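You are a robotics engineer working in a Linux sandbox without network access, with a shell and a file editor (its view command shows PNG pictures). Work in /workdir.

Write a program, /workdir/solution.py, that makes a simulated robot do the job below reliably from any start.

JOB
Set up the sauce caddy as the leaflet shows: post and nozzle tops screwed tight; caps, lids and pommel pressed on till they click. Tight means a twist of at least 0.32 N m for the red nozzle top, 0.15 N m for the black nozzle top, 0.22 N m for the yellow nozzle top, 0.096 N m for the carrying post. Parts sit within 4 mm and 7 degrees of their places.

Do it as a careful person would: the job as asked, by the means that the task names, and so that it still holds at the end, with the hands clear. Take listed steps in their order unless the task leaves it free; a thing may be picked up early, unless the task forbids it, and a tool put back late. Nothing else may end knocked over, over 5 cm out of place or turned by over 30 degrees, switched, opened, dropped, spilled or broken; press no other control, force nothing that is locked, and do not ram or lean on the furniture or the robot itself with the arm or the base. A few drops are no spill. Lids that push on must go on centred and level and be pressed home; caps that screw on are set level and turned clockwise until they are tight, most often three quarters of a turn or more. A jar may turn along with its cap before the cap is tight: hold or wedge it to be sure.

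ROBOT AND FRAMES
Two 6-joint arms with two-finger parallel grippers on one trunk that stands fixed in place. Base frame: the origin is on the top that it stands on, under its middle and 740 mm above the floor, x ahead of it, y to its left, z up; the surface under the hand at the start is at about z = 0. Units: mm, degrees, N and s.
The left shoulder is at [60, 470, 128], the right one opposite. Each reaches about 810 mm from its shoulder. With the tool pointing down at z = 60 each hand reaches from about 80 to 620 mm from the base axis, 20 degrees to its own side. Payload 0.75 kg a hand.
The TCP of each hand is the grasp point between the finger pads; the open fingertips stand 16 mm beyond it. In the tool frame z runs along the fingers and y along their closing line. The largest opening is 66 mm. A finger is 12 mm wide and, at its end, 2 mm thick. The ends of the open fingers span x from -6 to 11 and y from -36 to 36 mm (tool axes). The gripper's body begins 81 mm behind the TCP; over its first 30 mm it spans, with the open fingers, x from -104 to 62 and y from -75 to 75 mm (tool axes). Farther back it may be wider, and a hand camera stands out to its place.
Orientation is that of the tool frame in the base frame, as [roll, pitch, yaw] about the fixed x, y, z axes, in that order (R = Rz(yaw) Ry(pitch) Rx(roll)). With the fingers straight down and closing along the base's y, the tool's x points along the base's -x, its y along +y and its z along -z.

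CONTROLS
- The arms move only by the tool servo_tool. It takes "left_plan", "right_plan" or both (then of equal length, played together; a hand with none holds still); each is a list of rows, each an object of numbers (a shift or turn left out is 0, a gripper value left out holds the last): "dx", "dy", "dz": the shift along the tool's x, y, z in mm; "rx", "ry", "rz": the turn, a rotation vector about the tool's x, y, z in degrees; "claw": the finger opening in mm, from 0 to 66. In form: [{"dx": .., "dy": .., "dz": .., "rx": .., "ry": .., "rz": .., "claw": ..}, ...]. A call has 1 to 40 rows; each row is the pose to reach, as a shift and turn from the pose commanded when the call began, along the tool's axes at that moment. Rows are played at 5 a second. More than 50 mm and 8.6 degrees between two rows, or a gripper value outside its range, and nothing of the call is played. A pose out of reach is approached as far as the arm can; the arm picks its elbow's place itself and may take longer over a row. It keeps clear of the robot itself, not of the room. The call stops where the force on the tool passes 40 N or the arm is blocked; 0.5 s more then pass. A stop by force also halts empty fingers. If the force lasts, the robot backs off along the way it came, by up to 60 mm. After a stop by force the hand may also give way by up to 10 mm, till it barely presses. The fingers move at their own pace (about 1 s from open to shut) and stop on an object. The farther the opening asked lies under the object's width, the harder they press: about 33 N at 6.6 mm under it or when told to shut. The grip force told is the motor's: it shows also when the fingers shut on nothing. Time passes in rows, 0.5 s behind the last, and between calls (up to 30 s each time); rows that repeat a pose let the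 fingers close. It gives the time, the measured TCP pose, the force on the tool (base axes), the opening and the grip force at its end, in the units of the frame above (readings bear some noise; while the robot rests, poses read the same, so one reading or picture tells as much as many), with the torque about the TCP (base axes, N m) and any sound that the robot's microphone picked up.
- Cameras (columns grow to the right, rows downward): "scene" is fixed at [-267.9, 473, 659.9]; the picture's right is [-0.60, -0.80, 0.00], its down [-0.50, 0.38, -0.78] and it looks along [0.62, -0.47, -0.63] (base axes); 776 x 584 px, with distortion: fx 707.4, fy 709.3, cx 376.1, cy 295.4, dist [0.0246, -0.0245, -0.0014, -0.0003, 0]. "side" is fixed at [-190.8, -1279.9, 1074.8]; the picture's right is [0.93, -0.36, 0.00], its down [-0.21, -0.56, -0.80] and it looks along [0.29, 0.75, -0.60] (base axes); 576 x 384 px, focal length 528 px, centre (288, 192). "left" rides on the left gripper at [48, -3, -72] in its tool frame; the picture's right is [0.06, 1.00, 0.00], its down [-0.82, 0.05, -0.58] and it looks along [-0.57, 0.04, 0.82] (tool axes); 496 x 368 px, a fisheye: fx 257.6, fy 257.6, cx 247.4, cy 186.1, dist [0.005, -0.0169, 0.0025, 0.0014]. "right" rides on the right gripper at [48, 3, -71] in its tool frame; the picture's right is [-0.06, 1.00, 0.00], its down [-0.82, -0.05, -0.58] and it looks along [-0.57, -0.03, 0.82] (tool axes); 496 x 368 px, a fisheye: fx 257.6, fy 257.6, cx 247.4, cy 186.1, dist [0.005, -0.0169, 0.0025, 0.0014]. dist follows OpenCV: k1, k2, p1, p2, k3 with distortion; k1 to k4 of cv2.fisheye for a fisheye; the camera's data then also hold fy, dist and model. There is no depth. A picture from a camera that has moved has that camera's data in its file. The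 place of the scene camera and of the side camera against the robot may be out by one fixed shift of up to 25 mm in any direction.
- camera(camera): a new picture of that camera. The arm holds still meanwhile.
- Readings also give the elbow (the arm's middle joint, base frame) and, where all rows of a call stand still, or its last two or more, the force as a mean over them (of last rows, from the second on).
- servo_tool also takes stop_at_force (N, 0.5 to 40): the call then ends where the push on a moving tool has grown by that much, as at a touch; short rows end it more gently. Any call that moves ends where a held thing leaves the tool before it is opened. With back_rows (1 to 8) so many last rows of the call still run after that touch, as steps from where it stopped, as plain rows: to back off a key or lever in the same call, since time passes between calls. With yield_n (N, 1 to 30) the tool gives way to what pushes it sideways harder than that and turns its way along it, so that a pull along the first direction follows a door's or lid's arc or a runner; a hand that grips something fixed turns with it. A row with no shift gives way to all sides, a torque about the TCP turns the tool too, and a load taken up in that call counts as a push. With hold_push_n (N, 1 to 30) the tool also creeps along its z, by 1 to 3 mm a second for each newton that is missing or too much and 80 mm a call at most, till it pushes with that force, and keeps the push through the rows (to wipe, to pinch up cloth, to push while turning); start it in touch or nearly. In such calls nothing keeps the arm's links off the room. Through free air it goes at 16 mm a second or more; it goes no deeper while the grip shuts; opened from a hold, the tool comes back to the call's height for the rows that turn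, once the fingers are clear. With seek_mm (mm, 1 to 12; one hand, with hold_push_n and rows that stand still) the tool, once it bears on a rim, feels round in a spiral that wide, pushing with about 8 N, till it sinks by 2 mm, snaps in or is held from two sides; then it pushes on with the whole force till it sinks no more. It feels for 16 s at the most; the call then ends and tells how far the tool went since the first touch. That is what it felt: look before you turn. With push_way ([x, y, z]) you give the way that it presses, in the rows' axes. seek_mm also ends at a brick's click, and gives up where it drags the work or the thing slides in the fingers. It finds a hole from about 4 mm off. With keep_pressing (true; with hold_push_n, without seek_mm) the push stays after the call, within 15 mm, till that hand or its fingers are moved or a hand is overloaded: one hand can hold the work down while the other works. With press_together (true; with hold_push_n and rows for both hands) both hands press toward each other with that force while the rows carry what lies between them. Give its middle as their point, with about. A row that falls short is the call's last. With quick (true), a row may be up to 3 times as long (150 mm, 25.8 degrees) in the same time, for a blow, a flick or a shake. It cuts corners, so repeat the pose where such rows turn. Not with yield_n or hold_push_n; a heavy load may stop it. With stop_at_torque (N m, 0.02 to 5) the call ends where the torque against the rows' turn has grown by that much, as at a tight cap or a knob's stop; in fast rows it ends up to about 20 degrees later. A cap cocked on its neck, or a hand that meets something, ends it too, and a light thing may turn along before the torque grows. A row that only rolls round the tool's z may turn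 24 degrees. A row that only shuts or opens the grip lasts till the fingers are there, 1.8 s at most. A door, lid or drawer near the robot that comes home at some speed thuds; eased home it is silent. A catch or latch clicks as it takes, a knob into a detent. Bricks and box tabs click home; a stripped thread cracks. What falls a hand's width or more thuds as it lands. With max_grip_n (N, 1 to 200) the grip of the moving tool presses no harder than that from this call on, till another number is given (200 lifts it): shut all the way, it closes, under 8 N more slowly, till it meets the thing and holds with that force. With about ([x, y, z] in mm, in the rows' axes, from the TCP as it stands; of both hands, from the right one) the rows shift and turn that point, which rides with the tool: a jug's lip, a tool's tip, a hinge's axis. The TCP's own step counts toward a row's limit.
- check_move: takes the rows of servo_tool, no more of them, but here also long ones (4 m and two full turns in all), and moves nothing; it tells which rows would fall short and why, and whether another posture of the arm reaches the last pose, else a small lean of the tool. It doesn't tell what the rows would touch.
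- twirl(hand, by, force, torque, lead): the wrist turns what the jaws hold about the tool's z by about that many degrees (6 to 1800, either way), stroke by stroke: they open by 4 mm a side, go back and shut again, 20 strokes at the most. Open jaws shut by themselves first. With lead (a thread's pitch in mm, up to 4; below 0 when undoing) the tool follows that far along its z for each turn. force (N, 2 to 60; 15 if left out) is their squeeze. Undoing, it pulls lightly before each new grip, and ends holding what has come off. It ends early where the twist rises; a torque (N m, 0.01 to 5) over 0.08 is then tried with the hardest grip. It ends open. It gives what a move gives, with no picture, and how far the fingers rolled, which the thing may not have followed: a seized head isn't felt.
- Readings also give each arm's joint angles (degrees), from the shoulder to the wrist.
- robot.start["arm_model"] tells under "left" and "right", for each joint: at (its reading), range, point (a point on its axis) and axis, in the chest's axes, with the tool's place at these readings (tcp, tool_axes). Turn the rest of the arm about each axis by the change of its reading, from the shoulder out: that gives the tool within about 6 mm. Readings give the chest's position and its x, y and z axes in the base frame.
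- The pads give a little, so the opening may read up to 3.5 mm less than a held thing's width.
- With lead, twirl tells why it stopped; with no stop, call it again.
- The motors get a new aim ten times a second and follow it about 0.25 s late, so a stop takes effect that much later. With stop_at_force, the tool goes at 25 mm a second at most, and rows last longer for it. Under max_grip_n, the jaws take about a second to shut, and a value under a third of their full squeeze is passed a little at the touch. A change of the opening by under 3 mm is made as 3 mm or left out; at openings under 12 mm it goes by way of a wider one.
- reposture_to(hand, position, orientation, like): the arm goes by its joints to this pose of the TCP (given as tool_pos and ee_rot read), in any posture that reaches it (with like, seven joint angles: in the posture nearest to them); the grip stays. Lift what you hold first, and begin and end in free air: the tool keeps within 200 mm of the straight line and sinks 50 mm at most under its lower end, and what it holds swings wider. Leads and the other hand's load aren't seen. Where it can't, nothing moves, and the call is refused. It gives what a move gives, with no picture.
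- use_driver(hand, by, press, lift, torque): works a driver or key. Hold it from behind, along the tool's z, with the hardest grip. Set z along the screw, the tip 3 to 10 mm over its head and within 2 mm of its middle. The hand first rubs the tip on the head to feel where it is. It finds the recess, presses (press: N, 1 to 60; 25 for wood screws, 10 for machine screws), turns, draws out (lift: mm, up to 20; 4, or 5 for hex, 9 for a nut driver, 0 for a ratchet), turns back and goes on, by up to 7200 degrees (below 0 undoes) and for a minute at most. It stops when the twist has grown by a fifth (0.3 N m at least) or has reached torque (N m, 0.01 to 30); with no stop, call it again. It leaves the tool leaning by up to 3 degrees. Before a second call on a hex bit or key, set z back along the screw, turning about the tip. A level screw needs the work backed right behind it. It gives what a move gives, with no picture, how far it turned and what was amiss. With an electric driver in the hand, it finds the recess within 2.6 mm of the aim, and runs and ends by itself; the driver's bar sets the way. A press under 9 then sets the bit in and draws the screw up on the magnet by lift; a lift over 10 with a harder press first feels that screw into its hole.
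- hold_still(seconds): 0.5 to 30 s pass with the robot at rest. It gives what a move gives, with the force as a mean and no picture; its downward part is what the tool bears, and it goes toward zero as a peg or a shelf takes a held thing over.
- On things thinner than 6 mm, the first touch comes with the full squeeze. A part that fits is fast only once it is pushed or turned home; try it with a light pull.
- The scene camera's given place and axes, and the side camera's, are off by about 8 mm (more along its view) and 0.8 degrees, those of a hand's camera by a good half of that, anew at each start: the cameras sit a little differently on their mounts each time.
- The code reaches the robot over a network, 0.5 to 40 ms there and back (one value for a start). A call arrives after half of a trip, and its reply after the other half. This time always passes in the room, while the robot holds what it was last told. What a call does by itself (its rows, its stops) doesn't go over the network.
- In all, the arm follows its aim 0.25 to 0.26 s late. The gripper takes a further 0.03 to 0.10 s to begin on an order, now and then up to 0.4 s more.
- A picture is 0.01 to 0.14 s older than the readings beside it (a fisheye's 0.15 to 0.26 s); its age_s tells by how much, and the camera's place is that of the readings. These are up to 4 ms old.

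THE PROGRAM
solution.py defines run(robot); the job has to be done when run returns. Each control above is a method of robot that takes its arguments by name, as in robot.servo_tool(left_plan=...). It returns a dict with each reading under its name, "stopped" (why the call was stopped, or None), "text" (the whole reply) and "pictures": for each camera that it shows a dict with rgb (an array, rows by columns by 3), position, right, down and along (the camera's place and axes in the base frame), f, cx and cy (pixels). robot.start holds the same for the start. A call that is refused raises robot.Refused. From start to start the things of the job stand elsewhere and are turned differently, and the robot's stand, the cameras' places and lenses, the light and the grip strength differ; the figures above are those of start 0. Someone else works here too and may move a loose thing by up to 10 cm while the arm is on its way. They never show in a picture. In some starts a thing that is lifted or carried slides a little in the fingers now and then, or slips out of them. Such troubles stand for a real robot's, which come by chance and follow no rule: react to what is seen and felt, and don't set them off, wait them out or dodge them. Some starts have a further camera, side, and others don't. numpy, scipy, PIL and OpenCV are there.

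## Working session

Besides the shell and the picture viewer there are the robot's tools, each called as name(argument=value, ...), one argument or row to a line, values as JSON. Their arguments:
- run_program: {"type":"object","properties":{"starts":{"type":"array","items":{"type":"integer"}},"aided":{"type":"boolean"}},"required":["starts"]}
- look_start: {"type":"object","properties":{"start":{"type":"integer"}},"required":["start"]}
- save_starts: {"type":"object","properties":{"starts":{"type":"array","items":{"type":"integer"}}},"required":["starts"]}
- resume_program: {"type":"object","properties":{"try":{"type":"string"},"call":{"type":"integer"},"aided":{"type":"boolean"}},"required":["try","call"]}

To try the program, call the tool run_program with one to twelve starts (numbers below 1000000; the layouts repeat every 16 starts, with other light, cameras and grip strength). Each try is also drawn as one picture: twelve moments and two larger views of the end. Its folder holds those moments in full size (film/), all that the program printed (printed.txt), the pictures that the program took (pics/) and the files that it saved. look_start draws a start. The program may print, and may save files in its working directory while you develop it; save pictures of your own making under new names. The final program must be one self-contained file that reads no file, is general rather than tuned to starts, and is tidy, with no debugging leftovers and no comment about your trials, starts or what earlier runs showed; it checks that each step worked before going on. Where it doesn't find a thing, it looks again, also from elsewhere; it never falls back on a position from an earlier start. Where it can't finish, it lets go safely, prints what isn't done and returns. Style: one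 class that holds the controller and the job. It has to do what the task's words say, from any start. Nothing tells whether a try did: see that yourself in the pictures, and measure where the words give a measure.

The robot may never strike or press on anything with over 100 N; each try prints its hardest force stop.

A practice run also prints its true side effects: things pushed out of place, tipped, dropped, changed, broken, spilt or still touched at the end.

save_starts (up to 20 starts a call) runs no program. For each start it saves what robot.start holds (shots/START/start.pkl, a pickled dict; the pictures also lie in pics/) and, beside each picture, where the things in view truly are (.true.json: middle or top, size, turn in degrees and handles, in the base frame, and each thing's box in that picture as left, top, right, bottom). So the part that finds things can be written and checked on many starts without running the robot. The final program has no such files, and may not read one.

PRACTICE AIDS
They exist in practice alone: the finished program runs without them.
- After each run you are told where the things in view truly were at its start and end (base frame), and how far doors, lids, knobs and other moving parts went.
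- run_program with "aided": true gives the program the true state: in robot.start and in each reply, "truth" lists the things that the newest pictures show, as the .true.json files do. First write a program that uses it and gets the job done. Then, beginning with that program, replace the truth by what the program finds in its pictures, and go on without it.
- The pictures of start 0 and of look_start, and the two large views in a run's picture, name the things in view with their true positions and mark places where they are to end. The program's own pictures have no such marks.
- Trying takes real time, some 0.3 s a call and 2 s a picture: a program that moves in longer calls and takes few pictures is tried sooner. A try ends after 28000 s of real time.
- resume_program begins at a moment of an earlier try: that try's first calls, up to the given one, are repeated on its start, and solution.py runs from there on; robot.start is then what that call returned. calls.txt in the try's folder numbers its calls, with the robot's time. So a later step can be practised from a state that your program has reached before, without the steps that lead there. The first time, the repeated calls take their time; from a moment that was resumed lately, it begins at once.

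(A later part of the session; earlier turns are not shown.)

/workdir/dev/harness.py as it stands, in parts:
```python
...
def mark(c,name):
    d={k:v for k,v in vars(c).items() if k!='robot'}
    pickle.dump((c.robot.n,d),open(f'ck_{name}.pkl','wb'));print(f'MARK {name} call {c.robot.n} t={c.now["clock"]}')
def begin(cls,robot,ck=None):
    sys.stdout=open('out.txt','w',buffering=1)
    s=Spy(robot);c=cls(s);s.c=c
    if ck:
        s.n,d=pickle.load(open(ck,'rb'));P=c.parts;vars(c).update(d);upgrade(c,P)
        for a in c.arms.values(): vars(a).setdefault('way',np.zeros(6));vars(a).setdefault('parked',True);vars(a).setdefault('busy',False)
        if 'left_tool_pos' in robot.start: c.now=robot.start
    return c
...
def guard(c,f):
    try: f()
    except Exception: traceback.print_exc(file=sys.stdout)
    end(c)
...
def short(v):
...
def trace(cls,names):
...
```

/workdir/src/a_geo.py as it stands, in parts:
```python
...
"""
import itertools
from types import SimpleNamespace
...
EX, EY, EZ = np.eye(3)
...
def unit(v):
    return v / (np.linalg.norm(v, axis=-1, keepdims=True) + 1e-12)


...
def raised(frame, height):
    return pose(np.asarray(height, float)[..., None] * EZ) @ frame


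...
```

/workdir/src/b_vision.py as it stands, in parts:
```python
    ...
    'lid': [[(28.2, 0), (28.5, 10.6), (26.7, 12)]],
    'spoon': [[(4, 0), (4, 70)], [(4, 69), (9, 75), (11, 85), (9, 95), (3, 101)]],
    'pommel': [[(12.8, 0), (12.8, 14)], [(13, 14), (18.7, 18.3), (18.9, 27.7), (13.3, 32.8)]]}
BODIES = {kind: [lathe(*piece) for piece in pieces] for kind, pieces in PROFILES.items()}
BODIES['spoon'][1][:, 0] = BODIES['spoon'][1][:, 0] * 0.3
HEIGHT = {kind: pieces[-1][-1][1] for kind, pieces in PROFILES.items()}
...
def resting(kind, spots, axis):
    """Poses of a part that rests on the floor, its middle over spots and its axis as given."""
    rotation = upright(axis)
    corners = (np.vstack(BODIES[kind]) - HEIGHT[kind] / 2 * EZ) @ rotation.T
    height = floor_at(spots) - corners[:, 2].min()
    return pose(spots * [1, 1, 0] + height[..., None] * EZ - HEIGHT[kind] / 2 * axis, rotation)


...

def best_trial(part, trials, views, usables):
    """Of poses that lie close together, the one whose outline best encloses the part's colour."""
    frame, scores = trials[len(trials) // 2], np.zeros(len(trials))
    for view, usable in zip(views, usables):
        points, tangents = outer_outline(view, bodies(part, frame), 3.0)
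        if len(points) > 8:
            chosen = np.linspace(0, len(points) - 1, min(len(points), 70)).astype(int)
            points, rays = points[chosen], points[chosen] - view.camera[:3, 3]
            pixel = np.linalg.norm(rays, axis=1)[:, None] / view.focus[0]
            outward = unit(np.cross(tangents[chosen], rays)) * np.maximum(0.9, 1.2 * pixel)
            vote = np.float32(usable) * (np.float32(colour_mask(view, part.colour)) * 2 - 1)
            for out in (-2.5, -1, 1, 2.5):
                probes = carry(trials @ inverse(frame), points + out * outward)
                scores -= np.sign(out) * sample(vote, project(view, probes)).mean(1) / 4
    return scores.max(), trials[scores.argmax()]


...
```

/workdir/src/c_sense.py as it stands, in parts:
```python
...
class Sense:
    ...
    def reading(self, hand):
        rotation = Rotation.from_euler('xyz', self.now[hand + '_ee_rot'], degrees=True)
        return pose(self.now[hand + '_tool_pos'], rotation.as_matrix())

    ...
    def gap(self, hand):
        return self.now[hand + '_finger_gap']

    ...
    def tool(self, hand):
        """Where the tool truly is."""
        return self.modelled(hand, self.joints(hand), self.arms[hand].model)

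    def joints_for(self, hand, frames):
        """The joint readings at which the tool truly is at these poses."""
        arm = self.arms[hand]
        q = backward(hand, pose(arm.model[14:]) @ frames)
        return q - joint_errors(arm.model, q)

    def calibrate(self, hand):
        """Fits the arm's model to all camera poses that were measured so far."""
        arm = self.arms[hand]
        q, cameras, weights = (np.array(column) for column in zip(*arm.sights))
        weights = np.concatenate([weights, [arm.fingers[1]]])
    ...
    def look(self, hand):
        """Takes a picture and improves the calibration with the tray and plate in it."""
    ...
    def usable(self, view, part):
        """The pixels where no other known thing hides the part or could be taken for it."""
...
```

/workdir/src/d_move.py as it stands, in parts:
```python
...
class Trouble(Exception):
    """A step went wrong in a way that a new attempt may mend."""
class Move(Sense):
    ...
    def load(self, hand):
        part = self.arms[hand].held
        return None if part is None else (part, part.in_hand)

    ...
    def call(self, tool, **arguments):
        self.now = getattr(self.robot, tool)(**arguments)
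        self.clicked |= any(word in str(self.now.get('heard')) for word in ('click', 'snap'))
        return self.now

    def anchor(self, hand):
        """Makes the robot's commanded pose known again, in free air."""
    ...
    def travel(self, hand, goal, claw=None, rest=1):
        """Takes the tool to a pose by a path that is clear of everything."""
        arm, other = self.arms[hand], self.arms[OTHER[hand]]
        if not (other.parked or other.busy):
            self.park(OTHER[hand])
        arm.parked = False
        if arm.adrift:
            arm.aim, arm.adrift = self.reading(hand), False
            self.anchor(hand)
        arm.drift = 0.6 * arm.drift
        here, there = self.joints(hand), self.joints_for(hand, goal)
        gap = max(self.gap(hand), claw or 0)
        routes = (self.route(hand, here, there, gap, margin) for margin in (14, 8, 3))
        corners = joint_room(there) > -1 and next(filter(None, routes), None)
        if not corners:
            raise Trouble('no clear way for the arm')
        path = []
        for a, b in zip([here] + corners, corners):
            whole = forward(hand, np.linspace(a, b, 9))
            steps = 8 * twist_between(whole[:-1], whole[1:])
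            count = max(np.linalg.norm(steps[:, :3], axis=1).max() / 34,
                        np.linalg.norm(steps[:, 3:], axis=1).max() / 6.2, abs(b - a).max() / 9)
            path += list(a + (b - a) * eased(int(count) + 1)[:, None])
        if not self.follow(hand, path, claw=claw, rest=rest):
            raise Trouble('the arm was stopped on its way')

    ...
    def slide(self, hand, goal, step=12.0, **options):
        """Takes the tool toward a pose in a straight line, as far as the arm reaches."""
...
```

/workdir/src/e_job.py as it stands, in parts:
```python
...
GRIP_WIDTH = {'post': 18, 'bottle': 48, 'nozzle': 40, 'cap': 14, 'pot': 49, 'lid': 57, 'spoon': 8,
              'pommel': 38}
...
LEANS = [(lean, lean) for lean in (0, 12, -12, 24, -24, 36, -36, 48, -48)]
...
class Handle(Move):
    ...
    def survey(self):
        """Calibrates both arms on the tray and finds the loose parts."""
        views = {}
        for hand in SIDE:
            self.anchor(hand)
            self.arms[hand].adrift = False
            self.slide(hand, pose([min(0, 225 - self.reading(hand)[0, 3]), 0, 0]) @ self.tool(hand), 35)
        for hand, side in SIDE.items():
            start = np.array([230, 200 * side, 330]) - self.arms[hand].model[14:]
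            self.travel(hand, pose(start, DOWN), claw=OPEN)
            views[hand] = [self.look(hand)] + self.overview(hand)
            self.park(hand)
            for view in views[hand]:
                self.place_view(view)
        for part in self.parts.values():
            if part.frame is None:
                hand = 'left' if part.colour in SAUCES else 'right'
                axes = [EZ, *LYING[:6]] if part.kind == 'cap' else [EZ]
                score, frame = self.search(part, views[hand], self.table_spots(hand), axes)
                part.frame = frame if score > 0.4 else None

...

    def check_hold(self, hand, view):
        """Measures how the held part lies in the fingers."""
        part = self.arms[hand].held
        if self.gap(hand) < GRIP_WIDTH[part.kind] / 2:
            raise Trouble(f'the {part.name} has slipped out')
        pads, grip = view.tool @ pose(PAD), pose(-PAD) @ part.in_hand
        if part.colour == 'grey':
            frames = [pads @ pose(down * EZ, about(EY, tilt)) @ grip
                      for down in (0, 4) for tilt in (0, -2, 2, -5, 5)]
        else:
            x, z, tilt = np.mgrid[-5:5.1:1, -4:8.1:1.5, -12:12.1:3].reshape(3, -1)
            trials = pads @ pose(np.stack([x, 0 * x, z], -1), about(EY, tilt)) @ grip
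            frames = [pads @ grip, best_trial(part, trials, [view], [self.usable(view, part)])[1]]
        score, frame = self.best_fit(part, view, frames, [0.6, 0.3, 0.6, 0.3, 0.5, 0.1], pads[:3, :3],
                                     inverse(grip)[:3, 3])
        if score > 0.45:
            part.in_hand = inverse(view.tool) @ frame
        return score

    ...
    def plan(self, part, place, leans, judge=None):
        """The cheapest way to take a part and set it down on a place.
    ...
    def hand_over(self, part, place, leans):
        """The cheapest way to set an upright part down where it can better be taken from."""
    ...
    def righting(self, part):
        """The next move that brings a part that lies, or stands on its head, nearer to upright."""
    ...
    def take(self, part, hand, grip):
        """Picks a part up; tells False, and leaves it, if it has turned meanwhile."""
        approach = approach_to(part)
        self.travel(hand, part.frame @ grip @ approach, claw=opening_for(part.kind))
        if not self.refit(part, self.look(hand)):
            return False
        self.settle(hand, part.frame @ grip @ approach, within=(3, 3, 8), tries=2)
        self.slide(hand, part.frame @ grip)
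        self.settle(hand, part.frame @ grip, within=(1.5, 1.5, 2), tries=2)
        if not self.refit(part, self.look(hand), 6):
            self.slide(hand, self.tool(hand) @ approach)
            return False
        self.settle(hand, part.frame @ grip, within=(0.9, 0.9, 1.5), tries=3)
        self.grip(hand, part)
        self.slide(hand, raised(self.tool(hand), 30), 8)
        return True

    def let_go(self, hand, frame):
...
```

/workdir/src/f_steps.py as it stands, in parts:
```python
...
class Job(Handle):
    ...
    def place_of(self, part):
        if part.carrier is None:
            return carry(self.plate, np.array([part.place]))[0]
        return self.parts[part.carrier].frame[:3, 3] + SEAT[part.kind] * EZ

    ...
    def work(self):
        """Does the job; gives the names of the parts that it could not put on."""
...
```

View /workdir/tmp/a.png

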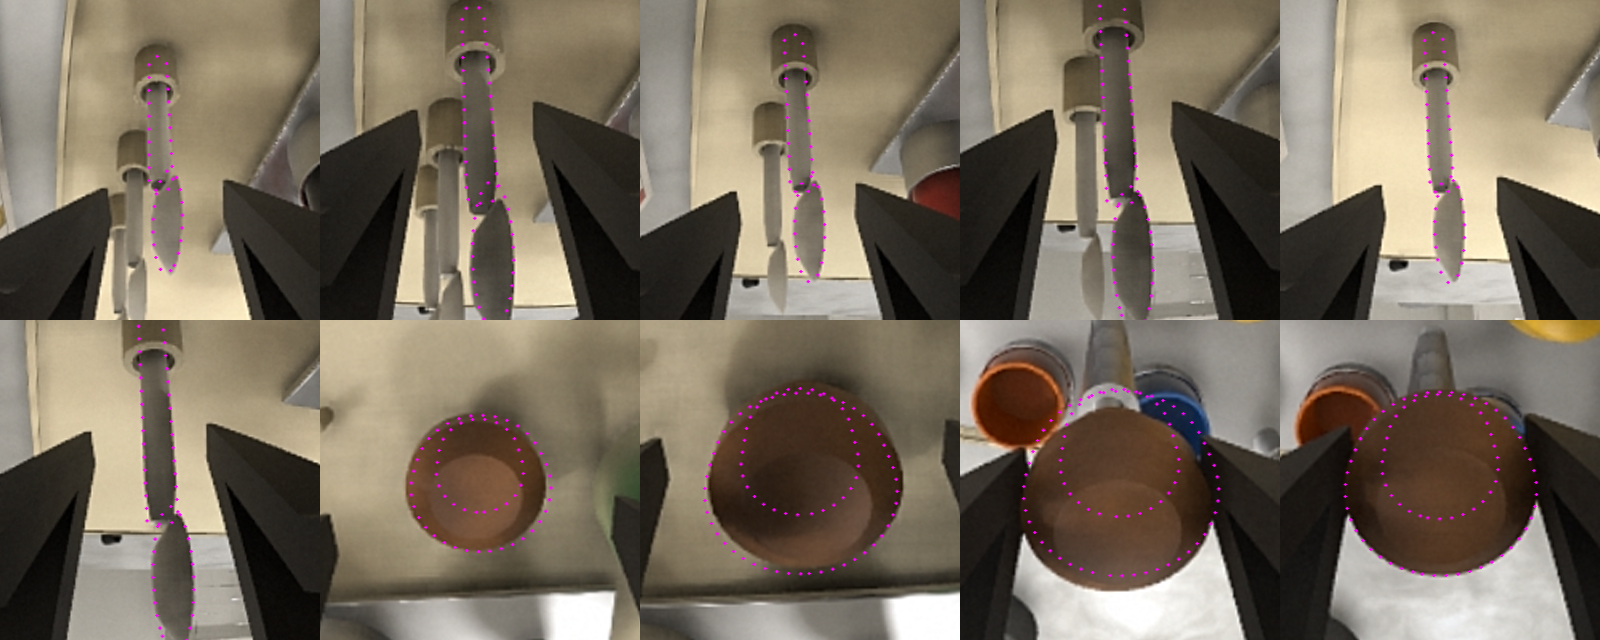

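```bash
cd /workdir; cat > dev/ed.py <<'E'
def sub(p,a,b):
    s=open(p).read();assert s.count(a)>=1,(p,a);open(p,'w').write(s.replace(a,b))
def between(p,a,b,new):
    s=open(p).read();i=s.index(a);j=s.index(b,i) if b else len(s);open(p,'w').write(s[:i]+new+s[j:])
G,V,S,M,H,J=['/workdir/src/'+f for f in('a_geo.py','b_vision.py','c_sense.py','d_move.py','e_job.py','f_steps.py')]
E
cd dev; python - <<'E'
from ed import *
sub(V,"""    'spoon': [[(4, 0), (4, 70)], [(4, 69), (9, 75), (11, 85), (9, 95), (3, 101)]],""","""    'spoon': [[(3.7, 0), (3.7, 70)], [(2, 67.5), (7.4, 71.5), (11, 80), (11, 88), (7.4, 96.5), (2, 101)]],""")
sub(V,"BODIES['spoon'][1][:, 0] = BODIES['spoon'][1][:, 0] * 0.3","BODIES['spoon'][1][:, 0] = BODIES['spoon'][1][:, 0] / 3 - 1.5")
sub(V,"def best_trial(part, trials, views, usables):","def best_trial(part, trials, views, usables, doubts=0.0):")
sub(V,"frame, scores = trials[len(trials) // 2], np.zeros(len(trials))","frame, scores = trials[len(trials) // 2], np.zeros(len(trials)) - doubts")
sub(H,"frames = [pads @ grip, best_trial(part, trials, [view], [self.usable(view, part)])[1]]","_, rough = best_trial(part, trials, [view], [self.usable(view, part)], 0.008 * abs(tilt))\n            frames = [pads @ grip, rough]")
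sub(M,"""        self.now = getattr(self.robot, tool)(**arguments)
""","""        try:
            self.now = getattr(self.robot, tool)(**arguments)
        except self.robot.Refused as refusal:
            raise Trouble(f'a move was refused: {refusal}') from None
""")
sub(M,"""        arm = self.arms[hand]
        try:
            self.call('reposture_to', hand=hand,
                      position=[float(v) for v in self.now[hand + '_tool_pos']],
                      orientation=[float(v) for v in self.now[hand + '_ee_rot']])
        except self.robot.Refused:
            pass
""","""        self.arms[hand].aim, self.arms[hand].adrift = self.reading(hand), False
        with contextlib.suppress(Trouble):
            self.call('reposture_to', hand=hand,
                      position=[float(v) for v in self.now[hand + '_tool_pos']],
                      orientation=[float(v) for v in self.now[hand + '_ee_rot']])
""")
sub(M,"            arm.aim, arm.adrift = self.reading(hand), False\n            self.anchor(hand)","            self.anchor(hand)")
sub(H,"            self.arms[hand].adrift = False\n","")
sub(G,"import itertools","import contextlib\nimport itertools")
sub(H,"""        self.slide(hand, raised(self.tool(hand), 30), 8)
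        return True""","""        self.slide(hand, raised(self.tool(hand), 30), 8)
        self.check_gap(hand)
        return True""")
sub(H,"""    def check_hold(self, hand, view):
        \"\"\"Measures how the held part lies in the fingers.\"\"\"
        part = self.arms[hand].held
        if self.gap(hand) < GRIP_WIDTH[part.kind] / 2:
            raise Trouble(f'the {part.name} has slipped out')
""","""    def check_gap(self, hand):
        part = self.arms[hand].held
        if self.gap(hand) < GRIP_WIDTH[part.kind] / 2:
            raise Trouble(f'the {part.name} has slipped out')

    def check_hold(self, hand, view):
        \"\"\"Measures how the held part lies in the fingers.\"\"\"
        self.check_gap(hand)
        part = self.arms[hand].held
""")
s=open('harness.py').read()
s+='''
NAMES='mount take refit check_hold hand_over righting inspect find set_down sight reach_round recover put_aside press_from_above'
def whole(Job,robot,ck=None):
    class X(Job):
        def mount(s,p):
            Job.mount(s,p);mark(s,p.name.replace(' ','_'))
        def survey(s):
            if ck: return
            Job.survey(s);mark(s,'survey')
            for p in s.parts.values(): print('  ',p.name,short(p.frame))
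        def recover(s,p):
            mark(s,f'trouble{s.robot.n}');Job.recover(s,p)
    c=begin(trace(X,NAMES),robot,ck)
    guard(c,lambda:print('LEFT OVER',c.work(),'plate',short(c.plate),heading_(c.plate)))
def heading_(f): return round(float(np.degrees(np.arctan2(f[1,0],f[0,0]))),2)
'''
open('harness.py','w').write(s)
E
cat > ../solution.py <<'E'
import sys; sys.path[:0]=['/workdir/src','/workdir/dev']
from f_steps import *
from harness import *
def run(robot):
    whole(Job,robot)
E
cat > z1.py <<'E'
from ck import *
c=load('032_start0','end');c.clicked=False
import time
for k in ('orange lid','blue lid','green lid'):
    p=c.parts[k];t=time.time();w=c.plan(p,c.place_of(p),LEANS);print(k,p.frame[:3,3],w.cost,getattr(w,'hand',0),getattr(w,'lean',0),time.time()-t)
    t=time.time();w=c.hand_over(p,c.place_of(p),LEANS);print('  ',w.cost,time.time()-t)
p=c.parts['red cap']
for fr in (p.frame,resting('cap',np.array([-122.,196,0]),unit(np.array([.5,.86,0]))),resting('cap',np.array([-122.,196,0]),-EZ)):
    p.frame=fr
    for i in range(3):
        if p.frame[2,2]>.7: break
        t=time.time();w=c.righting(p);print(i,w.cost,w.hand,w.lean,w.goal[:3,3],w.goal[:3,2],time.time()-t);a=w.goal[:3,2];p.frame=resting('cap',w.goal[:3,3]+9*a,EZ if a[2]>.7 else unit(a*[1,1,0]))
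E
python z1.py
```

```text
orange lid [  22.4 -326.     9. ] 7.140726233495047 right -12 1.1503994464874268
   9.836241010223654 4.474324703216553
blue lid [ 141.7 -288.3    9. ] 9.235413149564033 right -12 1.235363483428955
   10.422729973473139 4.496028900146484
green lid [ -57.7 -317.9    9. ] 3.924670373690296 right 0 0.2896156311035156
   6.966776975719826 3.067420244216919
0 20.293959291873062 left 0 [-140.8  248.     7. ] [-1.   0.3 -0. ] 2.7434558868408203
1 13.007350988851725 left -37 [-178.7  236.7    1.2] [-0.1 -0.2  1. ] 0.6881334781646729
0 41.45671247266965 left 24 [-140.8  248.     7. ] [-1.   0.3  0. ] 7.009826898574829
1 13.007350988851725 left -37 [-178.7  236.7    1.2] [-0.1 -0.2  1. ] 0.668787956237793
0 29.088190824479298 left 43 [-143.2  256.6    9.7] [-0.7 -0.7 -0.2] 1.4230661392211914
1 15.417043275087796 left 43 [-178.7  236.7    1.2] [-0.1 -0.2  1. ] 0.753704309463501
```

```bash
cd /workdir && ls && wc -l src/*.py dev/harness.py && cat solution.py && cat dev/harness.py
```

```text
dev
pics
runs
shots
solution.py
src
start0
tmp
  128 src/a_geo.py
  384 src/b_vision.py
  249 src/c_sense.py
  313 src/d_move.py
  377 src/e_job.py
  296 src/f_steps.py
  112 dev/harness.py
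 1859 total
import sys; sys.path[:0]=['/workdir/src','/workdir/dev']
from f_steps import *
from harness import *
def run(robot):
    whole(Job,robot)
import sys,pickle,time,os,traceback,copy
import numpy as np
np.set_printoptions(suppress=True,linewidth=170,precision=1)
def snapshot(c):
    return dict(parts={k:(p.frame,p.in_hand,p.done) for k,p in c.parts.items()},arms={h:(a.model.copy(),a.held and a.held.name) for h,a in c.arms.items()},gains=dict(c.gains),plate=c.plate,by=[f.name for f in traceback.extract_stack() if '/src/' in f.filename or 'solution' in f.filename])
def truth(c,*words):
    for e in c.robot.log[::-1]:
        if e['name']=='camera':
            return [(t['name'][:9],np.round(t['centre'],1).tolist(),t['yaw'],t['tilt']) for t in e['r'].get('truth',[]) if any(w in t['name'] for w in words)]
class Spy:
    "robot wrapper that logs"
    def __init__(s,r,n=0): s.r=r;s.start=r.start;s.Refused=r.Refused;s.log=[];s.n=n;s.c=None
    def __getattr__(s,name):
        f=getattr(s.r,name)
        def g(**k):
            r=f(**k);s.n+=1
            s.log.append(dict(n=s.n,name=name,k=k,r=r,last=s.c.now if s.c is not None and name=='camera' else None,state=snapshot(s.c) if s.c is not None and name=='camera' else None))
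            t=[l for l in r['text'].split('\n') if not l.startswith(('left_','right_','chest','clock','stops so')) and 'joints allow' not in l] if name!='camera' else []
            if t: print(f'   [{s.n} {name}]',' | '.join(t)[:420])
            return r
        return g
def mark(c,name):
    d={k:v for k,v in vars(c).items() if k!='robot'}
    pickle.dump((c.robot.n,d),open(f'ck_{name}.pkl','wb'));print(f'MARK {name} call {c.robot.n} t={c.now["clock"]}')
def begin(cls,robot,ck=None):
    sys.stdout=open('out.txt','w',buffering=1)
    s=Spy(robot);c=cls(s);s.c=c
    if ck:
        s.n,d=pickle.load(open(ck,'rb'));P=c.parts;vars(c).update(d);upgrade(c,P)
        for a in c.arms.values(): vars(a).setdefault('way',np.zeros(6));vars(a).setdefault('parked',True);vars(a).setdefault('busy',False)
        if 'left_tool_pos' in robot.start: c.now=robot.start
    return c
def end(c): pickle.dump(dict(start=c.robot.start,log=c.robot.log),open('log.pkl','wb'));mark(c,'end')
def guard(c,f):
    try: f()
    except Exception: traceback.print_exc(file=sys.stdout)
    end(c)
def st(c,h,tag=''):
    M=c.tool(h);print(tag,h[0],'tcp',M[:3,3],'z',(M[:3,2]*57.3).round(1)[:2],'gap',c.gap(h),'grip',c.now[h+'_grip_force'],'F',c.now[h+'_force'],'M',c.now[h+'_moment'],'t',c.now['clock'])
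def sideview(c,h,target,dist,yaws,leans,minclear=6):
    "tool pose whose camera has target ~18 deg above its axis"
    import e_job as J
    best=None
    for l in leans:
        for y in yaws:
            R=J.facing(y,l);T=J.pose(np.array(target,float)-R@(c.arms[h].mount[:3,3]+dist*J.unit(np.array([-.25,0,1]))),R)
            q=c.joints_for(h,T)
            if J.joint_room(q)>0 and c.clearance(h,q[None],66)[0]>minclear: print('sideview',y,l);return T

def short(v):
    from types import SimpleNamespace as N
    if isinstance(v,N): return getattr(v,'name',None) or ('view' if hasattr(v,'rgb') else '{'+' '.join(f'{k}={short(x)}' for k,x in vars(v).items())+'}')
    if isinstance(v,np.ndarray):
        if v.shape==(4,4): return f'<{v[:3,3]} z{(v[:3,2]*57.3).round(1)}>'
        return str(v.round(2)) if v.size<10 else f'arr{v.shape}'
    if isinstance(v,(tuple,list)): return '('+','.join(short(x) for x in v[:6])+')'
    if isinstance(v,float): return f'{v:.2f}'
    return str(v)
def trace(cls,names):
    "subclass that prints calls and results"
    class T(cls): pass
    depth=[0]
    def wrap(n):
        f=getattr(cls,n)
        def g(s,*a,**k):
            pre='  '*depth[0];depth[0]+=1;n0=s.robot.n
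            big=n in('take','mount','survey','recover')
            if big: print(pre+f'>{n}',*[short(x) for x in a],f'[{n0}] t={s.now["clock"]}')
            try: r=f(s,*a,**k)
            except Exception as e: print(pre+f'!{n}',*[short(x) for x in a][:1],repr(e),f'[{s.robot.n}]');raise
            finally: depth[0]-=1
            extra=''
            for x in a:
                if hasattr(x,'kind') and n in('refit','inspect','find','sight'): extra=('%.2f '%x.score if n=='refit' else '')+short(x.frame)
            if n=='check_hold': extra=short(s.arms[a[0]].held.in_hand)
            if n=='look': r_=f'agree {r.agree}'
            else: r_=short(r)
            print(pre+f'{n}',*[short(x) for x in a][:1],'->',r_,extra,f'[{s.robot.n}]')
            return r
        setattr(T,n,g)
    for n in names.split():
        if hasattr(cls,n): wrap(n)
    return T

def upgrade(c,P):
    "old checkpoints -> current part list"
    old=c.parts
    if 'brown pommel' in old:
        old['pommel']=old.pop('brown pommel');old['first spoon'],old['third spoon']=old['third spoon'],old['first spoon']
        for k,p in P.items():
            p.frame=old[k].frame
            if p.place is not None and np.hypot(*(p.frame[:2,3]-p.place[:2]))<6 or p.kind=='nozzle' and p.frame[2,3]>100: p.placed=p.done=True
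        c.parts=P
    else:
        for k,p in P.items():
            for a,v in vars(p).items(): vars(old[k]).setdefault(a,v)
            old[k].colour,old[k].place=p.colour,p.place

NAMES='mount take refit check_hold hand_over righting inspect find set_down sight reach_round recover put_aside press_from_above'
def whole(Job,robot,ck=None):
    class X(Job):
        def mount(s,p):
            Job.mount(s,p);mark(s,p.name.replace(' ','_'))
        def survey(s):
            if ck: return
            Job.survey(s);mark(s,'survey')
            for p in s.parts.values(): print('  ',p.name,short(p.frame))
        def recover(s,p):
            mark(s,f'trouble{s.robot.n}');Job.recover(s,p)
    c=begin(trace(X,NAMES),robot,ck)
    guard(c,lambda:print('LEFT OVER',c.work(),'plate',short(c.plate),heading_(c.plate)))
def heading_(f): return round(float(np.degrees(np.arctan2(f[1,0],f[0,0]))),2)
```

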